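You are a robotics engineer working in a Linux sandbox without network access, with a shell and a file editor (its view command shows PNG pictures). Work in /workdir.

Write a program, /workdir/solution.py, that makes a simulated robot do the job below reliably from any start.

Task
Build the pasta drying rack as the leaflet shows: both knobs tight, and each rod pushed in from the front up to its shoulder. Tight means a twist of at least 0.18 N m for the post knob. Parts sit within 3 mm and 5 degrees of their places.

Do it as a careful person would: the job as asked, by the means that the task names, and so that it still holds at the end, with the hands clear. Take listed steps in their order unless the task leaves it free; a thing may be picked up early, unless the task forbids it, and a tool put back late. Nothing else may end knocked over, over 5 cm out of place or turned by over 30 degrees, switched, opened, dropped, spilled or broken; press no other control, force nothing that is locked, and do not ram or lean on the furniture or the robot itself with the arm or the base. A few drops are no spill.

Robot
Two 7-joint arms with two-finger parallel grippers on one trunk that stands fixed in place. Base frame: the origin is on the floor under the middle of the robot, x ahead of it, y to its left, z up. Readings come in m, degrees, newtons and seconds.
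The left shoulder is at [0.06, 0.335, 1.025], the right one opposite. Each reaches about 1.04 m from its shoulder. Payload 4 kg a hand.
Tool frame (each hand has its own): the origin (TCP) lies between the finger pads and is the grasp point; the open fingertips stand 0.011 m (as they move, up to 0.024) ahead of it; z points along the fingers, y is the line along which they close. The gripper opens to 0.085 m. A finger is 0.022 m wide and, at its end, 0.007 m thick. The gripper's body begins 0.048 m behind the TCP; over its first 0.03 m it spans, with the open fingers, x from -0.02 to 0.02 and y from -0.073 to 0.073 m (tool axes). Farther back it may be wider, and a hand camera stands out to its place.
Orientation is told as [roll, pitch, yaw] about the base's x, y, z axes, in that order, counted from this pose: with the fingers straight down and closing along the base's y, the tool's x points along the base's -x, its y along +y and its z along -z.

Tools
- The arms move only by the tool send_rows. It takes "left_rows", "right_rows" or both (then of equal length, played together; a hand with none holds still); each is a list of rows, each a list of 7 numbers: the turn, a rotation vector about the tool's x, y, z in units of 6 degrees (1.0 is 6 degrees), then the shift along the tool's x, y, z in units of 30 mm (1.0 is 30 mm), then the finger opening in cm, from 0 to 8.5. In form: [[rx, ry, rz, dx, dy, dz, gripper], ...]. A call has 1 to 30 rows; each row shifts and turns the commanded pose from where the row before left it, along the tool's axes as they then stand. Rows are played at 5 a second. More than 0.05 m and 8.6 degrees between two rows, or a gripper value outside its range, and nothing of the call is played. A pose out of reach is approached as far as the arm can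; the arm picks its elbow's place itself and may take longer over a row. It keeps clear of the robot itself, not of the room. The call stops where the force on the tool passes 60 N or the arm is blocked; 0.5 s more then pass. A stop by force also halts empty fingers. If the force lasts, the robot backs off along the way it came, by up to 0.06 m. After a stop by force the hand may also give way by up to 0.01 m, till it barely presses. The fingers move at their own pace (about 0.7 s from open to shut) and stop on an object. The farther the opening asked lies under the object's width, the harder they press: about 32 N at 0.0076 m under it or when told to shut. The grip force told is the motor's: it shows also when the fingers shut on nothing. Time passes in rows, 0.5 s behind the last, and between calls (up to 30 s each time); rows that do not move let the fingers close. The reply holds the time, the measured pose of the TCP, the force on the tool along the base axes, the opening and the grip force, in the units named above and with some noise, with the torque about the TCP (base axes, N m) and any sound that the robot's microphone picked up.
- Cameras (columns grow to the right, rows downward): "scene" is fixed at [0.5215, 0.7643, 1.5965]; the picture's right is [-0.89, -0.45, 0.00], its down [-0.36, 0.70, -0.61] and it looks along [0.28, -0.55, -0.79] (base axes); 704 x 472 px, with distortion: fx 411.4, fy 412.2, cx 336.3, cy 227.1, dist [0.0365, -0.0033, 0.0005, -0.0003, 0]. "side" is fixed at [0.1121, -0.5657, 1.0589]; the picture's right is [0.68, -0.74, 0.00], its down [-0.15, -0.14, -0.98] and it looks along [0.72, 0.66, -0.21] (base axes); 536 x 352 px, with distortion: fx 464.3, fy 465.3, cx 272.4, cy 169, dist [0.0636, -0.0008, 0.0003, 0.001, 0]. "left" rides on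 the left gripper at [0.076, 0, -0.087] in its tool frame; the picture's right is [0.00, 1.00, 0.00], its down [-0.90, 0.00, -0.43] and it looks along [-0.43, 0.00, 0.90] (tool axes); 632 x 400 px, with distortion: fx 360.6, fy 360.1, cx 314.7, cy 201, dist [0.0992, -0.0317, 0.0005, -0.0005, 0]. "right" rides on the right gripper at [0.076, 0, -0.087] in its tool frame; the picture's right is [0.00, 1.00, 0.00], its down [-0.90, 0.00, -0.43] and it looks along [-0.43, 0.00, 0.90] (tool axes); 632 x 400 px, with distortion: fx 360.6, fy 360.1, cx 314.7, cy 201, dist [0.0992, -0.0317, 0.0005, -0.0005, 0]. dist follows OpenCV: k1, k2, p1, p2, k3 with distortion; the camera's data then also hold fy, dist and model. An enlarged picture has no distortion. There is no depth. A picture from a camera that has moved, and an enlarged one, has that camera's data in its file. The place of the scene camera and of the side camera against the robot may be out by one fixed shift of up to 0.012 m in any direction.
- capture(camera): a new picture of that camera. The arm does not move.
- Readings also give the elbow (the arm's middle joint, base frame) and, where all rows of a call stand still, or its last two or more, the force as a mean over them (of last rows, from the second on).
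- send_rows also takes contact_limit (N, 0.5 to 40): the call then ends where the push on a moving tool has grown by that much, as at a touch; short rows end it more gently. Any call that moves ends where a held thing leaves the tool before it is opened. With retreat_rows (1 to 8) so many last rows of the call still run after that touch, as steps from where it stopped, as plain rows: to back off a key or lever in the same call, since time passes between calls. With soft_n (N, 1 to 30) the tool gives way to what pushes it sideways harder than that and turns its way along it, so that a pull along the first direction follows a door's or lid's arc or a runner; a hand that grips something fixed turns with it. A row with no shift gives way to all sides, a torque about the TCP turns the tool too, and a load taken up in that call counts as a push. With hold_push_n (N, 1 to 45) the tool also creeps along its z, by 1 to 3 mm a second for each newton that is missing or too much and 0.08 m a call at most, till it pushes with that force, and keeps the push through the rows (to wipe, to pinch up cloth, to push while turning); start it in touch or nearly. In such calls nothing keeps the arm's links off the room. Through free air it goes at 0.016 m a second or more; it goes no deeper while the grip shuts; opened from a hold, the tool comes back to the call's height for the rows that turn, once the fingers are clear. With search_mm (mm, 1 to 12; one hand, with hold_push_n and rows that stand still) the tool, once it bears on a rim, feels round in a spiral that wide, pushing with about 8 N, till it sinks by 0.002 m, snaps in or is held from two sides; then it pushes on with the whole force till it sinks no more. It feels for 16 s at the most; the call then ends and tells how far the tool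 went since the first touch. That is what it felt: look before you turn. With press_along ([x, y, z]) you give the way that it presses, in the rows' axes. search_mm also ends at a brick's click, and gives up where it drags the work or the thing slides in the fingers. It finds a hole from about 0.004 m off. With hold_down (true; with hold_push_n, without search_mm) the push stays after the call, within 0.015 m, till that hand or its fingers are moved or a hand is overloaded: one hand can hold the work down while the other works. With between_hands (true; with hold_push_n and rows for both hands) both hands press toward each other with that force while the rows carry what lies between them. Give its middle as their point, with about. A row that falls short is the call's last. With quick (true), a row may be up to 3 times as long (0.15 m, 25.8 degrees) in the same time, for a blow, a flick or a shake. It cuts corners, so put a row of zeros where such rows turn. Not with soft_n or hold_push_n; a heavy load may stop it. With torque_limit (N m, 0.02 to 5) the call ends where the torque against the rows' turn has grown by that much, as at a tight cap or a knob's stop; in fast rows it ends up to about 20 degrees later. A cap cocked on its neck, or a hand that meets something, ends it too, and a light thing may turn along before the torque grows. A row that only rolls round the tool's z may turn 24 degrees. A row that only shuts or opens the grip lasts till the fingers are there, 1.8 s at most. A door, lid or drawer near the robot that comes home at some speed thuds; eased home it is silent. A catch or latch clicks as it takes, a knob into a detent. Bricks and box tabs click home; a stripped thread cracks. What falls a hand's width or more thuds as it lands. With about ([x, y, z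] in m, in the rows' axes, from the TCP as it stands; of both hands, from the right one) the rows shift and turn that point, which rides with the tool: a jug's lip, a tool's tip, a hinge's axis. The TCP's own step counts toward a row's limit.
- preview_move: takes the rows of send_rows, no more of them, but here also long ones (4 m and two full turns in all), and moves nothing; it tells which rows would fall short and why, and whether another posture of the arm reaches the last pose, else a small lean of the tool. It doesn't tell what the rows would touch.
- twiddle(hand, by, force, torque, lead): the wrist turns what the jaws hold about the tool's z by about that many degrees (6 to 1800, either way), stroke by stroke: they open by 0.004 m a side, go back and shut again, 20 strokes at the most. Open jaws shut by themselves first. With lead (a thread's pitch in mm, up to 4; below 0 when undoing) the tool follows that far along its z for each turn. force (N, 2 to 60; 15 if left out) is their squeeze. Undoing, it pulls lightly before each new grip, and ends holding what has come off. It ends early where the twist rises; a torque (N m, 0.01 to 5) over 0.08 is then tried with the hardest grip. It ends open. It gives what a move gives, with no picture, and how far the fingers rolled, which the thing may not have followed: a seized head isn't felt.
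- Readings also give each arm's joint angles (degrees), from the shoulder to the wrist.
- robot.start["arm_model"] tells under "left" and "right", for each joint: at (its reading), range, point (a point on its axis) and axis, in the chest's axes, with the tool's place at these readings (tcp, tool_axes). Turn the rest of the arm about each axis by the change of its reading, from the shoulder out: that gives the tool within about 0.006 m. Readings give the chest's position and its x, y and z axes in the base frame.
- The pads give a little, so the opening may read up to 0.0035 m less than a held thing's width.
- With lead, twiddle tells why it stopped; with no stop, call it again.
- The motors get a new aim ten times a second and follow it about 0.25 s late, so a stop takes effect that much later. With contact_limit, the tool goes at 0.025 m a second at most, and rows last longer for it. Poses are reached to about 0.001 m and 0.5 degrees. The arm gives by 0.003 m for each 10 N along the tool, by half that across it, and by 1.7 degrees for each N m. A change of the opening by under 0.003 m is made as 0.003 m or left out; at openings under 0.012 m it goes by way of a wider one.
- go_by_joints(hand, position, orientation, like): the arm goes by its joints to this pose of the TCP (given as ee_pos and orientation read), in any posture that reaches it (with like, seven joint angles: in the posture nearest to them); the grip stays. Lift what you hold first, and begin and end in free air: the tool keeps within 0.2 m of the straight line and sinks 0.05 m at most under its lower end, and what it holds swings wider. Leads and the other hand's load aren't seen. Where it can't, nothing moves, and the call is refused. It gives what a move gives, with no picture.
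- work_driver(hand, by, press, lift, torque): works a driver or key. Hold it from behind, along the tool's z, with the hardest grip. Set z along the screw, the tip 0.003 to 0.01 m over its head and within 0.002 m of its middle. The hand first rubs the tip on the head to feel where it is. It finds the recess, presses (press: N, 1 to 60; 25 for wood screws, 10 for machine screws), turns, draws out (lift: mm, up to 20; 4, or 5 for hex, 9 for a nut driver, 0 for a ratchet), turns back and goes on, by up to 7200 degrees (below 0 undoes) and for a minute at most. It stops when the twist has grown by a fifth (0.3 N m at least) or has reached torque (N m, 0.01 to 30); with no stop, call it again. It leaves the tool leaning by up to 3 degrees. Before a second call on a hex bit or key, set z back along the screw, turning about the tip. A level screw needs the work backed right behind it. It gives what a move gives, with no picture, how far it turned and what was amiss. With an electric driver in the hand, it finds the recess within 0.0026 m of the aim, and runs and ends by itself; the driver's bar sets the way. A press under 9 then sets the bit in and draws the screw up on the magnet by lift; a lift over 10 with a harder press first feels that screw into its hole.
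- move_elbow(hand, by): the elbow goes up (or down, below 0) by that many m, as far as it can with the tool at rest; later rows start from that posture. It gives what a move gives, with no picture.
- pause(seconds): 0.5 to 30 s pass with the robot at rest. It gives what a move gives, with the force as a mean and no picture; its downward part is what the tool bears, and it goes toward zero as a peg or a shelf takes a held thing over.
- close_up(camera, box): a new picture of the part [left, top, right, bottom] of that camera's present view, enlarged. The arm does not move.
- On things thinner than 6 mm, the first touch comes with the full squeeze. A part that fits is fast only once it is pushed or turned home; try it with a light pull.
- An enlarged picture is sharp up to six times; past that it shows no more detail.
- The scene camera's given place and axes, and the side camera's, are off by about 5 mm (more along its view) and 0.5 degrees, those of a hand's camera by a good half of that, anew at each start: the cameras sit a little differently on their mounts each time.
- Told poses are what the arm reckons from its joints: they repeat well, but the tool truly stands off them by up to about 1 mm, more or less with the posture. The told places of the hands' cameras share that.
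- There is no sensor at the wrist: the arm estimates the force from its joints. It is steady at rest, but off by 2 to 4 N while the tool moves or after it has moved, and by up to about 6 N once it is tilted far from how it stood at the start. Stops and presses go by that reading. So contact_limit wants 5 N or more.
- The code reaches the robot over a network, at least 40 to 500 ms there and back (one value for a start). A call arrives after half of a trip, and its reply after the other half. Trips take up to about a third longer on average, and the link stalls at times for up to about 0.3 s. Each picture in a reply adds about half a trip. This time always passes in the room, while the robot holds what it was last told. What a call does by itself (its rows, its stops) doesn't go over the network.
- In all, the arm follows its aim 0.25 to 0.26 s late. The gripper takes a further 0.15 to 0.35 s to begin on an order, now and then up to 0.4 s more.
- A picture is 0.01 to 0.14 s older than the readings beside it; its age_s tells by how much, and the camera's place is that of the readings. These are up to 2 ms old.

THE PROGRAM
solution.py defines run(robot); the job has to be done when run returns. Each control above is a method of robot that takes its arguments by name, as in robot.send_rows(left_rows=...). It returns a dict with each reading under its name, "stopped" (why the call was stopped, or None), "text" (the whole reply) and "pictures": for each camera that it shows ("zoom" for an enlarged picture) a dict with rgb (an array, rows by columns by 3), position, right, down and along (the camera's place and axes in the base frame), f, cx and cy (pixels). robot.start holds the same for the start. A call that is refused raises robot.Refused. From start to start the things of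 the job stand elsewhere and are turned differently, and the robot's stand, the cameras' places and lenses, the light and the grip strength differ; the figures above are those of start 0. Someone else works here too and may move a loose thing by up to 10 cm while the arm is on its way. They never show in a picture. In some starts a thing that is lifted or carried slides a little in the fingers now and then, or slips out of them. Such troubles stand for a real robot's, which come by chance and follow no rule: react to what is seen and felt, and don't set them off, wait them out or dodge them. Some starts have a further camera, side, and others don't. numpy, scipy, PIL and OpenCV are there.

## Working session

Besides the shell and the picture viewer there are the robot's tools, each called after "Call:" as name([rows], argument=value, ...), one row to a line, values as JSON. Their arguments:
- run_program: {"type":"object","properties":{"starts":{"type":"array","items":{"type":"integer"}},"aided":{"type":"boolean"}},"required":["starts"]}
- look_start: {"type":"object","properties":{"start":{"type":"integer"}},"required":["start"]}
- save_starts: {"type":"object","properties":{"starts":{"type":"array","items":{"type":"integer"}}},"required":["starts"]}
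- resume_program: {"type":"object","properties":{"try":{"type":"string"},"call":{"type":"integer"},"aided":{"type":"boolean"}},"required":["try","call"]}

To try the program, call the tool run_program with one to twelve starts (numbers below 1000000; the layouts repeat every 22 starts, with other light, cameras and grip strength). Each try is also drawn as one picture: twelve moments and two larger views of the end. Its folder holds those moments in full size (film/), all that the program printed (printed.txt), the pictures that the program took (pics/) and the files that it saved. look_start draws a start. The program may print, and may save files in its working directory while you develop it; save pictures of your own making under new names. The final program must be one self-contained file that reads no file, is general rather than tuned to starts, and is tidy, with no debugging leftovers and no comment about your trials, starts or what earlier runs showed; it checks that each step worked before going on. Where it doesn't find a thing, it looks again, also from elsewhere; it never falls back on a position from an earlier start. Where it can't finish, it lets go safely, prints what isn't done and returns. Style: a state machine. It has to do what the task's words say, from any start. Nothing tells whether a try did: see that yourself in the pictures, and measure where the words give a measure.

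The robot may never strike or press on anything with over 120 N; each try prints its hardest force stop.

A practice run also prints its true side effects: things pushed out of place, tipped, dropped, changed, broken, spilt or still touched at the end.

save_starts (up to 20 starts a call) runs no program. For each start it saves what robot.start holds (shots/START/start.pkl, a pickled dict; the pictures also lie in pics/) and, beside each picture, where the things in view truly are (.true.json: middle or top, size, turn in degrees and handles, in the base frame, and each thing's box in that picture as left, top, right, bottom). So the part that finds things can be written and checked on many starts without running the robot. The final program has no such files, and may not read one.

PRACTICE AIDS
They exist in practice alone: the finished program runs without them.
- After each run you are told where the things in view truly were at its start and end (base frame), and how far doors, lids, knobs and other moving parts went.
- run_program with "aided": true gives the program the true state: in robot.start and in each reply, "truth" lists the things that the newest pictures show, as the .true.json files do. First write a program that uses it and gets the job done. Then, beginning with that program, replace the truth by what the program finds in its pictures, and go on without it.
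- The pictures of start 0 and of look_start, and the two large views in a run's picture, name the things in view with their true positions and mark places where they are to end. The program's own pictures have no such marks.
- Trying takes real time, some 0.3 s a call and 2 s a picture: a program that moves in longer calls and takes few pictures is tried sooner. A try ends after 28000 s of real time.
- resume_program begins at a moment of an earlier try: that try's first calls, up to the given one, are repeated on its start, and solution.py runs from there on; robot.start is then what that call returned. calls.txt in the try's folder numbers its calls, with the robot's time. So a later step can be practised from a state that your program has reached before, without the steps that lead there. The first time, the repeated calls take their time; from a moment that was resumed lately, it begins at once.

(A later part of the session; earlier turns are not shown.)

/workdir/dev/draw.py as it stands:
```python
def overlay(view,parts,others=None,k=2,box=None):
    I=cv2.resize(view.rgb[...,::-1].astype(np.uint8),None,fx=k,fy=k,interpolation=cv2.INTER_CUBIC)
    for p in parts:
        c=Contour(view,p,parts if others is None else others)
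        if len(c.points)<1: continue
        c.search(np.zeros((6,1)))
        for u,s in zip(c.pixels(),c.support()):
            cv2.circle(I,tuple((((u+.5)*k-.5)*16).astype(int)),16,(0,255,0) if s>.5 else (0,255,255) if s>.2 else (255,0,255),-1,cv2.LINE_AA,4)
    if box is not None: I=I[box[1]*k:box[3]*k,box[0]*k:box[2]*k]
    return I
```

View /tmp/a.jpg

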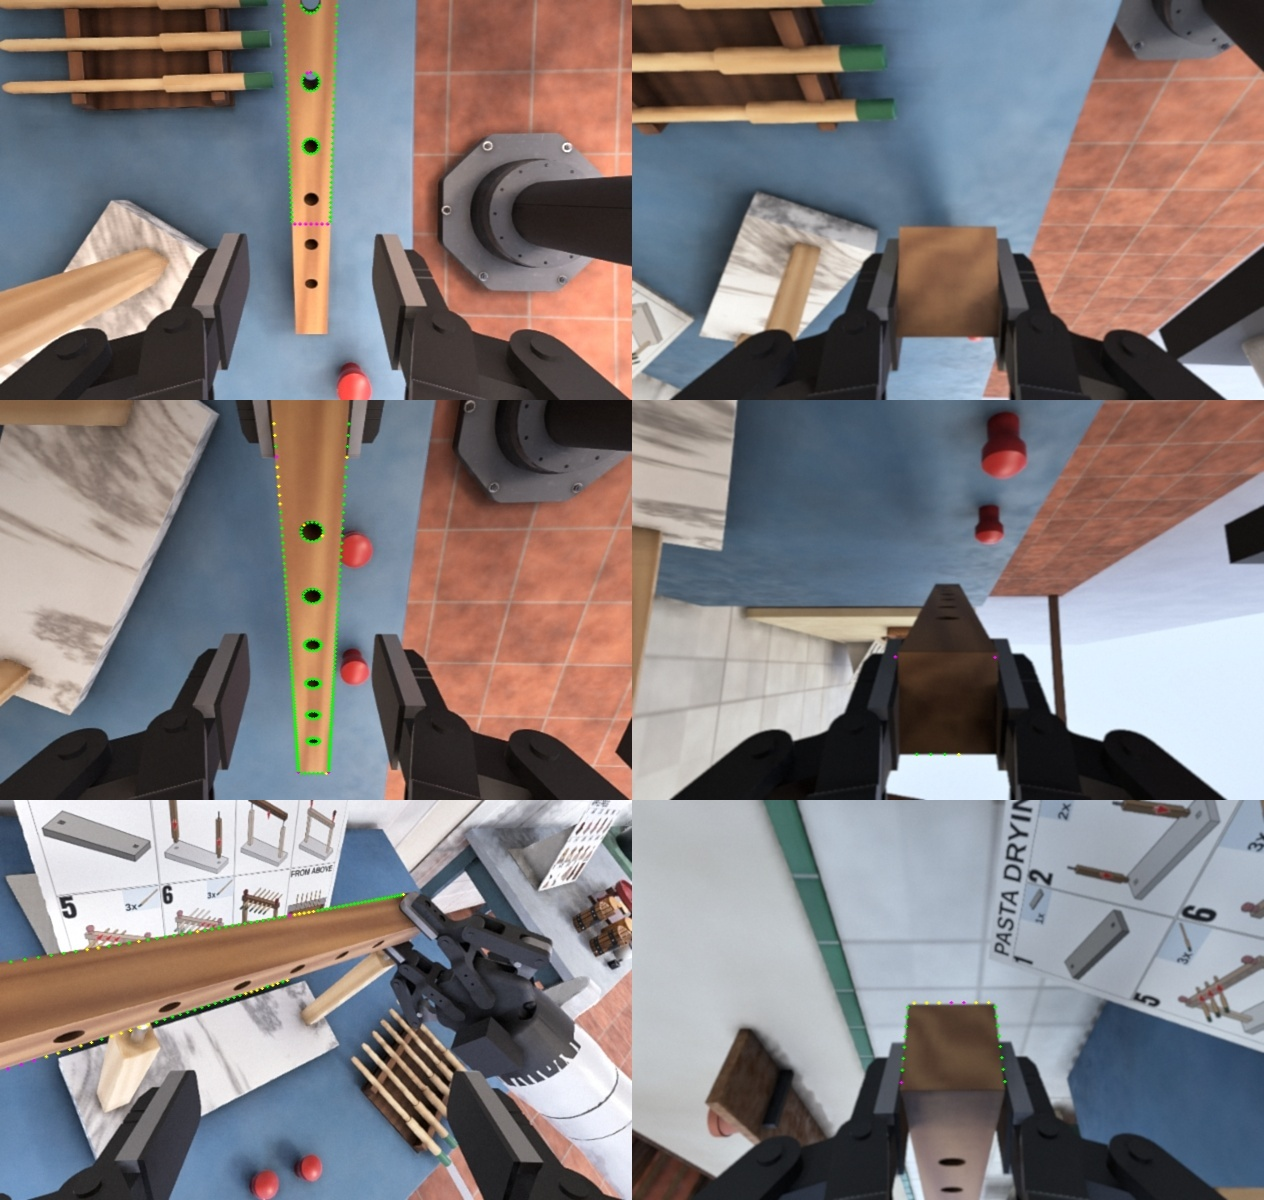

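```bash
cd /workdir && wc -l src/*.py && cat build.sh
```

```text
   84 src/a_base.py
  105 src/b_kin.py
  188 src/c_shapes.py
  285 src/d_vision.py
  151 src/e_table.py
  354 src/f_motion.py
  217 src/g_seats.py
  456 src/h_job.py
 1840 total
#!/bin/bash
# build.sh [dev]
cd /workdir
python3 - "$@" <<'P'
import glob,sys
parts=[open(f).read().rstrip('\n') for f in sorted(glob.glob('src/[a-z]_*.py'))]
if 'dev' in sys.argv: parts+=[open(f).read() for f in ('dev/draw.py','dev/trace.py')]
open('solution.py','w').write('\n\n\n'.join(parts)+'\n')
P
python3 -c "compile(open('solution.py').read(),'s','exec')" && wc -l solution.py
```

```bash
cd /workdir && cat src/h_job.py | sed -n 1,420p
```

```text
# ---------------------------------------------------------------- the job

# A way for an arm to take hold of a part.
Take = namedtuple("Take", "cost arm grasp way")

# Tool poses from which each hand looks over the table: ahead of and outward from its shoulder, heading, lean.
LOOKOUTS = ((0.44, -0.16, -25, 20), (0.66, -0.16, -10, 38), (0.66, 0.16, 10, 35), (0.44, 0.16, 0, 25))
MORE_LOOKOUTS = ((0.36, -0.05, 15, 25), (0.54, -0.3, -50, 30), (0.7, 0.0, 0, 50), (0.56, 0.08, 45, 30))


class Job:
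    """The state machine. Each state is a method that returns the next one."""

    PATIENCE = 20                               # how often a state may come up for one seat

    def __init__(self, robot):
        readings = dict(robot.start)
        self.table = Table(min(readings["left_ee_pos"][2], readings["right_ee_pos"][2]) - 0.1)
        self.arms = left, right = [Arm(name, robot, readings, self.table) for name in ("left", "right")]
        left.other, right.other = right, left
        self.seats, self.seat = [], None
        self.arm, self.grasp, self.way = left, None, None       # the working arm, its grasp, its way to the seat
        self.visits, self.inspected = Counter(), False

    def run(self, state):
        while state:
            self.visits[self.seat, state.__name__] += 1
            if self.visits[self.seat, state.__name__] > self.PATIENCE:
                state = self.finish
            for arm in self.arms:
                arm.whim = min(0.3 * self.visits[self.seat, "recover"], 2)
            try:
                state = state()
            except Trouble as trouble:
                print(f"{self.seat.name if self.seat else 'rack'}: {trouble}")
                state = self.recover

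    # -- states

    def survey(self):
        """Finds the table and the parts, and measures how the cameras sit on the hands."""
        views = self.look_around(LOOKOUTS)
        self.table.parts.clear()
        self.table.find_top(views)
        views = self.find_missing(views)
        self.table.find_room(views)
        foot = self.table.every(FOOT)[0]
        for arm in self.arms:
            views += arm.look_at(foot.middle, [foot], 0.3, 45, count=3)
            arm.park()
        self.table.calibrate(views)
        foot.pose = foot.like(turn(Z, np.degrees(np.arctan2(foot.middle[1], foot.middle[0])) / 2))
        self.seats = seats_of(foot)
        return self.choose

    def choose(self):
        self.seat = next((seat for seat in self.seats if not seat.done), None)
        if self.seat is None:
            return self.finish if self.inspected else self.inspect
        return self.verify if self.seat.part else self.pick

    def pick(self):
        """Takes a part for the seat, after a look at it from close by."""
        parts = sorted(self.table.every(self.seat.shape, fitted=False),
                       key=lambda part: norm(part.middle - self.seat.place()[:3, 3]))
        for seat, part in itertools.product((self.seat, None), parts):
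            take = self.best_take(part, seat)
            if take:
                break
        else:
            raise Trouble(f"there is no {self.seat.shape.name} that the fingers get round")
        arm, before = take.arm, part.pose
        arm.begin(take.way)
        arm.fingers(WIDE_OPEN)
        if part in self.table.refresh([arm.picture()], self.table.loose()):
            raise Trouble(f"the {part.shape.name} is no longer where it was")
        distance, angle = apart(part.pose, before)
        if distance > 4 * MM or angle > 3:
            return self.pick
        if self.seat.sits(part) and self.visits[self.seat, "recover"] % 2:
            self.seat.take(part)
            return self.verify
        self.close_on(part, take, part.pose @ inv(before) @ take.way.path)
        if not self.seat.holds(part):
            arm.slide(pose(12 * MM * Z) @ arm.aim, pace=4 * MM)
            arm.slide(pose(50 * MM * Z) @ arm.aim)
        elif part.shape is ROD:
            self.set_straight()
            self.seat.push(arm)
            return self.release
        elif not self.draw_out():
            return self.release
        if part.shape is not KNOB:              # of a knob, the hand's own camera shows only the round cap
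            self.find_load([arm.picture()])
        return self.bring

    def bring(self):
        """Carries the part near its place, if the hand can put it in as it holds it."""
        arm = self.arm
        for opening, margins in ((self.grasp.opening, CLOSE), (self.grasp.width + 7 * MM, CLOSE / 3)):
            self.way = self.seat.way(arm, inv(arm.grip), opening, arm.load, margins=margins, near=arm.posture)
            if self.way:
                self.grasp = self.grasp._replace(opening=opening)
                arm.begin(self.way)
                return self.line_up
        return self.regrasp

    def regrasp(self):
        """Hands the part over, or lays it down, so that it can be taken in a way that serves."""
        if self.arm.load.shape in (BEAM, KNOB) and self.hand_over():
            return self.bring
        self.put_down(self.seat)
        return self.pick

    def line_up(self):
        """Lets the part hover before its place, and measures the one against the other from three sides."""
        arm, seat, part = self.arm, self.seat, self.arm.load
        self.find_load([self.watch(), arm.picture()])
        distance, angle = apart(self.tool_at(seat.depth + STAND_OFF), arm.tool)
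        if distance > 20 * MM or angle > 6:
            return self.bring
        arm.feel(self.tool_at(seat.depth + HOVER))
        views = [arm.other.picture()]
        views += [self.watch(unlike=views), arm.picture()]
        if not self.table.measure(views, [part] + seat.bases(), arm.play_of_load()):
            raise Trouble(f"the {part.shape.name} is not seen before its place")
        arm.hold(part)
        distance, angle = apart(self.tool_at(seat.depth + HOVER), arm.tool)
        return self.insert if distance < 6 * MM and angle < 3 else self.bring

    def insert(self):
        """Puts the part in. If that fails it is drawn out again, unless it sticks."""
        try:
            self.seat.drive(self.arm, self.tool_at, self.glance)
        except Trouble:
            if not self.arm.load or self.draw_out():
                raise
        return self.release

    def release(self):
        """Leaves the part in its place. A knob gets its first turns before; a post or the beam sinks home."""
        arm, seat = self.arm, self.seat
        seat.take(arm.load)
        arm.load, self.inspected = None, False
        if seat.shape is KNOB:
            self.screw(720)
        elif seat.shape is not ROD:
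            seat.part.pose = seat.at_rest(seat.part)
        arm.fingers(self.grasp.opening)
        arm.slide(backed(arm.aim, 50 * MM), pace=10 * MM)
        return self.verify

    def verify(self):
        """Looks whether the part sits in its place; if it does not seem to, again from other sides."""
        seat, part = self.seat, self.seat.part
        parts = [part] + seat.bases()
        if not (self.table.measure([arm.picture() for arm in self.arms], parts, FRESH_LEEWAY) and seat.sits(part)
                or self.table.measure(self.look_at_seat(), parts, FOUND_LEEWAY) and seat.sits(part)):
            seat.take(None)
            raise Trouble(f"the {part.shape.name} does not sit in its place")
        if seat.is_loose():
            return self.tighten
        part.pose, seat.done = seat.at_rest(part), True
        return self.choose

    def tighten(self):
        seat, knob = self.seat, self.seat.part
        takes = [Take(way.cost + grasp.cost, arm, grasp, way) for arm in self.arms for grasp in KNOB.grasps[:8:2]
                 for way in [seat.way(arm, grasp.tool, grasp.opening, knob)] if way]
        if not takes:
            raise Trouble("no hand reaches the knob")
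        _, self.arm, self.grasp, self.way = min(takes, key=lambda take: take.cost)
        self.arm.begin(self.way)
        self.arm.fingers(self.grasp.opening)
        start = self.way.path[1] @ inv(self.grasp.tool)
        if not self.arm.feel(pose(knob.pose[:3, 3], start[:3, :3]) @ self.grasp.tool):
            raise Trouble("the fingers met something beside the knob")
        self.screw(min(900, max(seat.errors(knob).short, 0) / THREAD_LEAD * 360 + 500))
        self.arm.slide(backed(self.arm.aim, 50 * MM), pace=10 * MM)
        return self.verify

    def inspect(self):
        """A last look at the whole rack. A rod that is not seen at home is gone over again."""
        parts = [seat.part for seat in self.seats] + self.table.every(FOOT)
        tops = [seat.place()[:3, 3] for seat in self.seats if seat.shape is KNOB]
        views = []
        for arm in self.arms:
            arm.other.park()
            views += arm.look_at(tops, parts, 0.34, 45, count=2, unlike=views)
        support = fit(views, {part: FITTED_LEEWAY[part.shape] for part in parts}, self.table.parts)
        for seat in self.seats:
            seat.done = seat.is_home(seat.part) and (seat.shape is not ROD or support[seat.part] > STILL_SEEN)
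        self.inspected = True
        return self.choose if all(seat.done or seat.shape is ROD for seat in self.seats) else self.finish

    def recover(self):
        """After a trouble: tries again with the part in hand, or else takes stock of everything."""
        for arm in self.arms:
            arm.back_off()
        if not self.seats:
            return self.survey
        if self.arm.load and self.visits[self.seat, "recover"] % 3:
            return self.bring
        if self.arm.load:
            self.put_down()
        self.take_stock()
        return self.choose

    def finish(self):
        for arm in sorted(self.arms, key=lambda arm: arm.load is None):
            try:
                if arm.load:
                    self.set_aside()
                arm.back_off()
                arm.park()
            except Trouble as trouble:
                print(f"end: {trouble}")
        undone = [seat.name for seat in self.seats if not seat.done] if self.seats else ["the whole rack"]
        print(f"Not done: {', '.join(undone)}." if undone else "The rack is built.")

    # -- looking

    def look_around(self, lookouts):
        views = []
        for arm in self.arms:
            arm.other.park()
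            side = arm.linkage.side
            for ahead, outward, heading, lean in lookouts:
                tool = leaning(arm.linkage.shoulder + (ahead, side * outward, 0.1), side * heading, lean)
                if arm.can_stand(tool):
                    arm.travel(tool)
                    arm.fingers(WIDE_OPEN)
                    views.append(arm.picture())
        return views

    def find_missing(self, views):
        """Looks for the missing parts in the views, and then from elsewhere."""
        self.table.find_missing(views)
        if self.table.missing():
            views = views + self.look_around(MORE_LOOKOUTS)
            self.table.find_missing(views, raised=(0, 15, 30))
        if not self.table.every(FOOT):
            raise Trouble("the foot is not found")
        return views

    def take_stock(self):
        """Brings all parts up to date. A part that is not on the table may have stayed in its seat."""
        table, foot, seat = self.table, self.seats[0].foot, self.seat
        views = self.look_around(LOOKOUTS)
        for part in table.refresh(views, table.loose()):
            table.parts.remove(part)
        if foot in table.parts and fitted_alone(views, FOOT, foot.pose, ARM_LEEWAY, table.standing())[0] < SEEN:
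            table.parts.remove(foot)
        if seat and not seat.part and seat.shape in table.missing() and foot in table.parts:
            depths = np.arange(0, seat.depth, 10 * MM)
            table.adopt(self.look_at_seat(), seat.shape, [seat.short_of(seat.place(), depth) for depth in depths])
        views = self.find_missing(views)
        table.refresh(views, table.loose())
        table.move_rack(foot)

    def look_at_seat(self):
        seat, views = self.seat, []
        subjects = seat.bases() + [seat.part]
        for arm in self.arms:
            arm.other.park()
            views += arm.look_at(seat.marks(), subjects, *seat.viewing, unlike=views)
        return views

    def watch(self, unlike=()):
        """A picture of the held part and its place, taken by the other hand from where it may stay."""
        arm, seat = self.arm, self.seat
        views = arm.other.look_at(seat.marks(), [arm.load] + seat.bases(), *seat.viewing,
                                  avoid=arm.sweep(self.way), unlike=unlike)
        if not views:
            raise Trouble("the other hand finds no place to watch from")
        return views[0]

    def find_load(self, views):
        """Finds the held part in the views, even if it has slid or swung in the fingers."""
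        arm, part = self.arm, self.arm.load
        others, as_taken = self.table.standing(), arm.tool @ inv(self.grasp.tool)
        pad, across, play = carry(arm.tool, PAD), arm.tool[:3, 1], arm.play_of_load()
        best, frame = fitted_alone(views, part.shape, part.pose, play, others)
        for swing, slide in [(s * a, 0) for a in (2, 7, 14, 22, 31, 42, 55, 70, 85) for s in (1, -1)] + [
                (0, s * d) for d in (12, 24, 38, 54, 72) for s in (1, -1)]:
            if best < (0.7 if swing else 0.93):
                guess = turn(across, swing, pad) @ as_taken if swing else frame @ pose(slide * MM * Z)
                support, found = fitted_alone(views, part.shape, guess, play, others)
                if support > best + 0.04:
                    best, frame = support, found
        if best > SEEN:
            part.pose = frame
            arm.hold(part)

    def glance(self):
        """The errors of the held part as both cameras show it now; what is believed stays as it is."""
        parts = [self.arm.load] + self.seat.bases()
        views = [arm.picture() for arm in self.arms]
        before = [part.pose for part in parts]
        if not self.table.measure(views, parts, self.arm.play_of_load()):
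            raise Trouble(f"the {self.seat.shape.name} is not seen going in")
        errors = self.seat.errors(self.arm.load)
        for part, frame in zip(parts, before):
            part.pose = frame
        return errors

    # -- handling

    def tool_at(self, short):
        """The tool's pose with the held part that far short of home."""
        symmetries = self.seat.shape.symmetries
        home = self.seat.place() @ symmetries[self.way.index % len(symmetries)]
        return self.seat.short_of(home, short) @ inv(self.arm.grip)

    def set_straight(self):
        """Brings a held part that is some way in its place into line with it."""
        arm, seat = self.arm, self.seat
        short, place = seat.errors(arm.load).short, Part(seat.shape, seat.place()).like(arm.load.pose)
        if short < seat.depth - 5 * MM:
            arm.slide(seat.short_of(place, short) @ inv(arm.grip), pace=2 * MM, degrees=1, contact_limit=8)

    def draw_out(self):
        """Draws the held part out of its place. Tells whether it came."""
        arm, seat = self.arm, self.seat
        self.set_straight()
        return arm.feel(seat.short_of(arm.aim, seat.depth + STAND_OFF - seat.errors(arm.load).short), limit=10)

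    def best_take(self, part, seat, arms=None, avoid=None, endings=None):
        """The easiest way to take a part so that it can go to the seat. A lying part is taken from above."""
        best, endings = None, {} if endings is None else endings
        lying = part.middle[2] < self.table.height + 80 * MM
        grasps = sorted(enumerate(part.shape.grasps), key=lambda pair: pair[1].cost)
        for (k, grasp), arm in itertools.product(grasps, arms or self.arms):
            if best and best.cost < grasp.cost + 0.3 or seat and not grasp.final:
                continue
            if seat and (arm, k) not in endings:
                endings[arm, k] = seat.way(arm, grasp.tool, grasp.opening, part)
            ending = endings[arm, k] if seat else Way(0.0, None, None, [None])
            if ending is None or best and best.cost < grasp.cost + ending.cost:
                continue
            tools = part.pose @ part.shape.symmetries @ grasp.tool
            across = tools[:, :3, 1]
            away = unit(Z - across[:, 2:] * across) if lying else -tools[:, :3, 2]
            paths = np.repeat(tools[:, None], 4, axis=1)
            paths[..., :3, 3] += np.array([75, 35, 15, 0])[:, None] * MM * away[:, None]
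            way = arm.best_way(paths, hand_balls(grasp.opening), 4 * np.abs(across[:, 2]) * lying,
                               avoid=avoid, near=ending.postures[0])
            if way and (best is None or grasp.cost + way.cost + ending.cost < best.cost):
                best = Take(grasp.cost + way.cost + ending.cost, arm, grasp, way)
        return best

    def close_on(self, part, take, path):
        """Follows the path to a part and grips it."""
        arm, grasp = take.arm, take.grasp
        arm.fingers(grasp.opening)
        arm.slide(path[1])
        if not arm.creep(path[-1], (0, 0, 0)) and apart(arm.tool, path[-1])[0] > 3 * MM:
            arm.slide(path[0])
            raise Trouble(f"the fingers met something beside the {part.shape.name}")
        arm.fingers(0.0)
        if abs(arm.gap - grasp.width + MM) > 3 * MM:
            arm.fingers(grasp.opening)
            arm.slide(path[0])
            raise Trouble(f"the fingers did not get the {part.shape.name}")
        part.pose = arm.tool @ inv(grasp.tool)
        arm.hold(part)
        self.arm, self.grasp = arm, grasp

    def hand_over(self):
        giver, part, endings = self.arm, self.arm.load, {}
        spots = np.array(list(itertools.product(np.arange(0.5, 0.8, 0.05), (-0.05, 0.05, 0.15), (0.15, 0.34))))
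        spots = spots[self.table.read(self.table.inside, spots) > 0.06]
        frames = np.array([pose(spot + self.table.height * Z) @ turn(Z, heading) @ stance @ symmetry
                           for spot in spots for heading in (60, 90, 120)
                           for stance in part.shape.stances for symmetry in part.shape.symmetries])
        tools = frames @ inv(giver.grip)
        paths = np.stack([tools, backed(tools, 50 * MM)], axis=1)
        for way in itertools.islice(giver.ways(paths, giver.body(), 3 * frames[:, 2, 3], [part], MARGINS), 60):
            part.pose = frames[way.index]
            take = self.best_take(part, self.seat, [giver.other], giver.linkage.balls(
                way.postures, hand_balls(self.grasp.opening)), endings)
            part.pose = giver.tool @ giver.grip
            if take:
                giver.other.park()
                giver.begin(way)
                take.arm.fingers(take.grasp.opening)
                take.arm.begin(take.way)
                self.find_load([arm.picture() for arm in self.arms])
                opening = self.grasp.opening
                self.close_on(part, take, part.pose @ inv(frames[way.index]) @ take.way.path)
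                giver.let_go(opening)
                giver.slide(backed(giver.aim, 50 * MM))
                giver.park()
                return True
        return False

    def put_down(self, seat=None):
        """Lays the held part on a free spot of the table; with a seat, so that it can be taken for that one."""
        arm, part, shape, endings = self.arm, self.arm.load, self.arm.load.shape, {}
        for frame in itertools.chain.from_iterable(self.table.free_spots(part, stance) for stance in shape.stances):
            tools = frame @ shape.symmetries @ inv(arm.grip)
            paths = np.stack([pose(up * MM * Z) @ tools for up in (70, 20, 7)], axis=1)
            way = arm.best_way(paths, hand_balls(self.grasp.opening), 4 * np.abs(tools[:, 2, 1]), [part])
            part.pose = frame
            serves = way and way.cost < 3 and (seat is None or self.best_take(part, seat, endings=endings))
            part.pose = arm.tool @ arm.grip
            if serves:
                arm.begin(way)
                arm.feel(pose(-8 * MM * Z) @ way.path[-1], limit=6)
                arm.let_go(self.grasp.opening)
                part.pose = frame
                arm.slide(way.path[0])
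                return
        raise Trouble(f"there is no spot to lay the {shape.name} down")

    def set_aside(self):
        """Lets go of the held part on a free spot or, failing that, on whatever is under it."""
        arm = self.arm
        try:
            self.put_down()
```

```bash
cd /workdir && sed -n 420,460p src/h_job.py; cat src/g_seats.py
```

```text
            self.put_down()
        except Trouble:
            if arm.load:
                height = carry(arm.load.pose, arm.load.shape.corners)[:, 2].min() - self.table.height
                arm.feel(pose(-height * Z) @ arm.aim, limit=5)
                arm.let_go(self.grasp.opening)

    def screw(self, degrees):
        """Turns the knob between the fingers by about that much, or till it is tight.

        The studs are too far off for an upright hand, so the leaning hand swings round the stud, stroke by
        stroke. The pads slide on the knob at about twice the twist asked for, which spares the thread.
        """
        arm, seat, knob = self.arm, self.seat, self.seat.part
        arc = seat.ARCS[self.way.index // len(KNOB.symmetries)]
        start, axis, left = arm.aim, knob.pose[:3, 3], max(seat.errors(knob).short, 0)
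        squeezed = self.grasp.width - np.interp(max(arm.strength, arm.other.strength), (30, 45), (13, 8)) * MM
        for _ in range(int(np.ceil(degrees / arc))):
            sink = min(left, THREAD_LEAD * arc / 360)
            stroke = [pose(-share * sink * Z) @ turn(Z, -share * arc, axis) @ start
                      for share in np.linspace(0, 1, int(np.ceil(arc / 7.5)) + 1)]
            arm.fingers(squeezed)
            if not squeezed + 1.2 * MM < arm.gap < self.grasp.width + 3 * MM or not arm.slide(*stroke[1:]):
                break
            left, start = left - sink, pose(-sink * Z) @ start
            if left < THREAD_LEAD:
                seat.firm_strokes += arm.twist_let_go(axis, self.grasp.opening) > TIGHT
            arm.fingers(self.grasp.opening)
            if not (seat.is_loose() and arm.slide(*stroke[-2:0:-1], start) and arm.linkage.strain(arm.posture) < 9):
                break
        arm.fingers(self.grasp.opening)
        knob.pose = seat.short_of(seat.place(), left)


def run(robot):
    job = Job(robot)
    job.run(job.survey)
# ---------------------------------------------------------------- the places of the parts

HOVER = 12 * MM                                 # gap at which a part is lined up with its place
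STAND_OFF = 42 * MM                             # gap at which it is first looked at

# How a part is off its place: still to go in, off the line, the angle, and still to go in for each lead.
Errors = namedtuple("Errors", "short aside angle leads")


class Seat:
    """The place of one part in the rack, and the way into it."""

    shape = depth = None                        # depth: how far the part goes in
    out = Z                                     # the way out, in the part's frame
    leads = np.zeros((1, 3))                    # the points of the part that go in first
    viewing = 0.22, 30                          # distance and elevation from which to watch
    tolerance = 2.5 * MM, 2.8 * MM, 4.5         # of the first three Errors

    def __init__(self, name, foot, under=(), spot=0):
        self.name, self.foot, self.under, self.spot = name, foot, under, spot * MM
        self.part, self.done, self.firm_strokes = None, False, 0

    def take(self, part):
        """Notes which part, if any, is in this place."""
        (part or self.part).fitted = part is not None
        self.part, self.firm_strokes = part, 0

    def bases(self):
        """The parts that take this one."""
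        return [seat.part for seat in self.under] or [self.foot]

    def place(self):
        raise NotImplementedError

    def short_of(self, home, distance):
        """The pose home, drawn out by that much."""
        return pose(distance * self.place()[:3, :3] @ self.out) @ home

    def courses(self):
        """The part's possible ways in, each a list of poses, and what speaks against each."""
        homes = self.place() @ self.shape.symmetries
        steps = np.linspace(self.depth + STAND_OFF, 0, 4)
        return np.stack([self.short_of(homes, step) for step in steps], axis=1), np.zeros(len(homes))

    def way(self, arm, tool_in_part, opening, part, **options):
        """The best way in, and away again, for an arm that holds the part like this."""
        courses, costs = self.courses()
        paths = courses @ tool_in_part
        paths = np.concatenate([paths, backed(paths[:, -1:], 20 * MM), backed(paths[:, -1:], 50 * MM)], axis=1)
        return arm.best_way(paths, hand_balls(opening), costs, but=[part], **options)

    def marks(self):
        """The points to watch while the part hovers."""
        return np.vstack([carry(self.short_of(self.place(), self.depth + gap), self.leads) for gap in (MM, HOVER)])

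    def errors(self, part):
        place = self.place()
        frame, out = part.like(place), place[:3, :3] @ self.out
        offset = frame[:3, 3] - place[:3, 3]
        angle = apart(frame, place)[1] if self.shape is BEAM else np.degrees(norm(frame[:3, 2] - place[:3, 2]))
        leads = (carry(frame, self.leads) - carry(place, self.leads)) @ out
        return Errors(offset @ out, norm(np.cross(offset, out)), angle, leads)

    def holds(self, part):
        """Whether the part is some way in."""
        short, aside, angle, _ = self.errors(part)
        return -5 * MM < short < self.depth and aside < 5 * MM and angle < 10

    def is_home(self, part):
        return self.holds(part) and np.all(np.less(self.errors(part)[:3], self.tolerance))

    def is_loose(self):
        """A knob counts as loose till three strokes have ended with more than the twist asked for."""
        return self.shape is KNOB and self.firm_strokes < 3

    def sits(self, part):
        return self.holds(part) if self.is_loose() else self.is_home(part)

    def at_rest(self, part):
        """The pose of a part that is home, with what is known better than the pictures tell it."""
        return self.short_of(part.like(self.place()), -self.errors(part).short)

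    def enter(self, arm, tool_at, aside=np.zeros(3)):
        """Brings the part up to the mouth of its place. tool_at gives the tool's pose that far short of home."""
        lead = carry(arm.grip, self.leads).mean(axis=0)
        arm.feel(tool_at(self.depth + 7 * MM))
        for gap in (4, 2):
            arm.creep(pose(aside) @ tool_at(self.depth + gap * MM), lead)
        return lead


class PostSeat(Seat):
    shape, depth, leads = POST, TENON * MM, np.array([-TENON * MM * Z])

    def place(self):
        return self.foot.pose @ pose(self.spot * Y)

    def drive(self, arm, tool_at, glance):
        lead = self.enter(arm, tool_at)
        arm.creep(tool_at(0), lead)
        if self.errors(arm.load).short > self.depth - 5 * MM:
            arm.play([arm.row()] * 3, None, hold_push_n=8, search_mm=3, press_along=(-arm.tool[2, :3]).tolist())
        if self.errors(arm.load).short > self.depth / 2:
            raise Trouble("the post stands on the rim of its socket")


class BeamSeat(Seat):
    shape, depth, out, viewing = BEAM, STUD * MM, X, (0.3, 30)
    leads = np.array([(-BEAM_HEIGHT / 2, 0, z) for z in POST_SPOTS]) * MM
    ABOVE, STEP, BELOW = (BEAM_HEIGHT + np.array([3, 0, -4])) * MM

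    def place(self):
        """The beam's frame has x up, y to the back and z to the left."""
        tips = np.array([carry(post.pose, (POST_HEIGHT + STUD) * MM * Z) for post in self.bases()])
        left = unit((tips[0] - tips[1]) * (1, 1, 0))
        left *= np.sign(left @ self.foot.pose[:3, 1])
        middle = tips.mean(axis=0) - (STUD - BEAM_HEIGHT / 2) * MM * Z
        return pose(middle, np.column_stack([Z, np.cross(left, Z), left]))

    def at_rest(self, part):
        frame = super().at_rest(part)
        left = unit(frame[:3, 2] * (1, 1, 0))
        return pose(frame[:3, 3], np.column_stack([Z, np.cross(left, Z), left]))

    def drive(self, arm, tool_at, glance):
        """Each stud has a step at the end of its thread. An end that rests there is lifted and set down anew."""
        lead = self.enter(arm, tool_at)
        arm.creep(tool_at(self.ABOVE), lead)
        for sideways in np.diff(spiral(30, 0.45 * MM), axis=0):
            ends = glance().leads
            if ends.max() > self.depth - 3 * MM:
                raise Trouble("the beam is not on both studs")
            self.set_ends(arm, self.BELOW - ends)
            ends = glance().leads
            caught = ends > self.STEP - MM
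            if not caught.any():
                self.set_ends(arm, ends.min() - ends)
                self.set_ends(arm, np.full(2, MM - ends.min()))
                return
            self.set_ends(arm, caught * (self.ABOVE - self.BELOW - MM))
            arm.slide(pose(sideways) @ arm.aim)
        raise Trouble("the beam does not slide down the studs")

    def set_ends(self, arm, rises):
        place = self.place()
        tilt = np.degrees((rises[0] - rises[1]) / np.ptp(self.leads[:, 2]))
        arm.slide(pose(rises.mean() * Z) @ turn(place[:3, 1], tilt, arm.load.middle) @ arm.aim,
                  pace=2 * MM, degrees=0.5, contact_limit=8)


class KnobSeat(Seat):
    shape, depth, viewing = KNOB, (STUD - BEAM_HEIGHT) * MM, (0.2, 18)
    ARCS = (120, 90, 60, 40)                    # degrees of one stroke
    BORE = 3.5 * MM                             # the knob drops this far over the stud before its thread begins

    def place(self):
        return self.bases()[0].pose @ pose((BEAM_HEIGHT / 2 * MM, 0, self.spot)) @ turn(Y, 90)

    def courses(self):
        """Down onto the stud, and then through one clockwise stroke."""
        starts = self.short_of(self.place(), self.depth / 2) @ self.shape.symmetries
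        courses = [np.stack([pose(50 * MM * Z) @ starts] + [starts @ turn(Z, -a) for a in np.linspace(0, arc, 7)], 1)
                   for arc in self.ARCS]
        return np.concatenate(courses), np.repeat(150 / np.array(self.ARCS), len(starts))

    def drive(self, arm, tool_at, glance):
        """A knob that comes to stand on the stud's end is lifted and set down anew, a little to the side."""
        for offset in spiral(6, 0.45 * MM):
            lead = self.enter(arm, tool_at, offset)
            arm.creep(pose(offset) @ tool_at(self.depth - self.BORE - 1.2 * MM), lead)
            if self.errors(arm.load).short < self.depth - 2 * MM:
                break
        short, aside, angle, _ = glance()
        if short > self.depth - 1.2 * MM or aside > 3 * MM or angle > 9:
            raise Trouble("the knob is not over the stud")


class RodSeat(Seat):
    shape, depth, out, leads, viewing = ROD, ROD_THIN * MM, -Z, np.array([ROD_THIN * MM * Z]), (0.24, 35)
    tolerance = 1.6 * MM, 4 * MM, 7

    def place(self):
        return self.bases()[0].pose @ pose((0, -BEAM_WIDTH / 2 * MM, self.spot)) @ turn(X, -90)

    def marks(self):
        return carry(self.place(), np.outer((-2, -12, -70), Z) * MM)

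    def drive(self, arm, tool_at, glance):
        """The rack tips under less force than the arm can feel, so the pictures must show the rod going in."""
        lead, short = self.enter(arm, tool_at), self.depth
        for _ in range(7):
            step = np.interp(self.depth - short, (0, 45 * MM), (18 * MM, 42 * MM))
            arm.creep(tool_at(max(short - step, 10 * MM)), lead)
            short, seen = self.errors(arm.load).short, glance().short
            if seen > min(short + 8 * MM, self.depth - 5 * MM):
                break
            if short < 13 * MM:
                self.push(arm, max(seen - short, 0))
                return
        raise Trouble("the rod does not go into its hole")

    def push(self, arm, extra=0.0):
        """Pushes the held rod on, a little beyond home, which the rack's play allows, and lets the rack come upright."""
        end = self.short_of(arm.aim, -min(self.errors(arm.load).short, 22 * MM))
        arm.feel(self.short_of(end, -3.5 * MM - extra), limit=11)
        if self.errors(arm.load).short < -MM:
            arm.slide(self.short_of(end, -MM))


def seats_of(foot):
    """The places in the leaflet's order. Of two posts or knobs, the farther one comes first."""
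    spots = sorted(POST_SPOTS, key=lambda spot: -carry(foot.pose, spot * MM * Y)[:2] @ (1, -0.7))
    sides = ["left" if spot > 0 else "right" for spot in spots]
    posts = [PostSeat(f"{side} post", foot, spot=spot) for side, spot in zip(sides, spots)]
    beam = BeamSeat("beam", foot, posts)
    knobs = [KnobSeat(f"{side} knob", foot, [beam], spot) for side, spot in zip(sides, spots)]
    return posts + [beam] + knobs + [RodSeat(f"rod {k + 1}", foot, [beam], z) for k, z in enumerate(ROD_SPOTS)]
```

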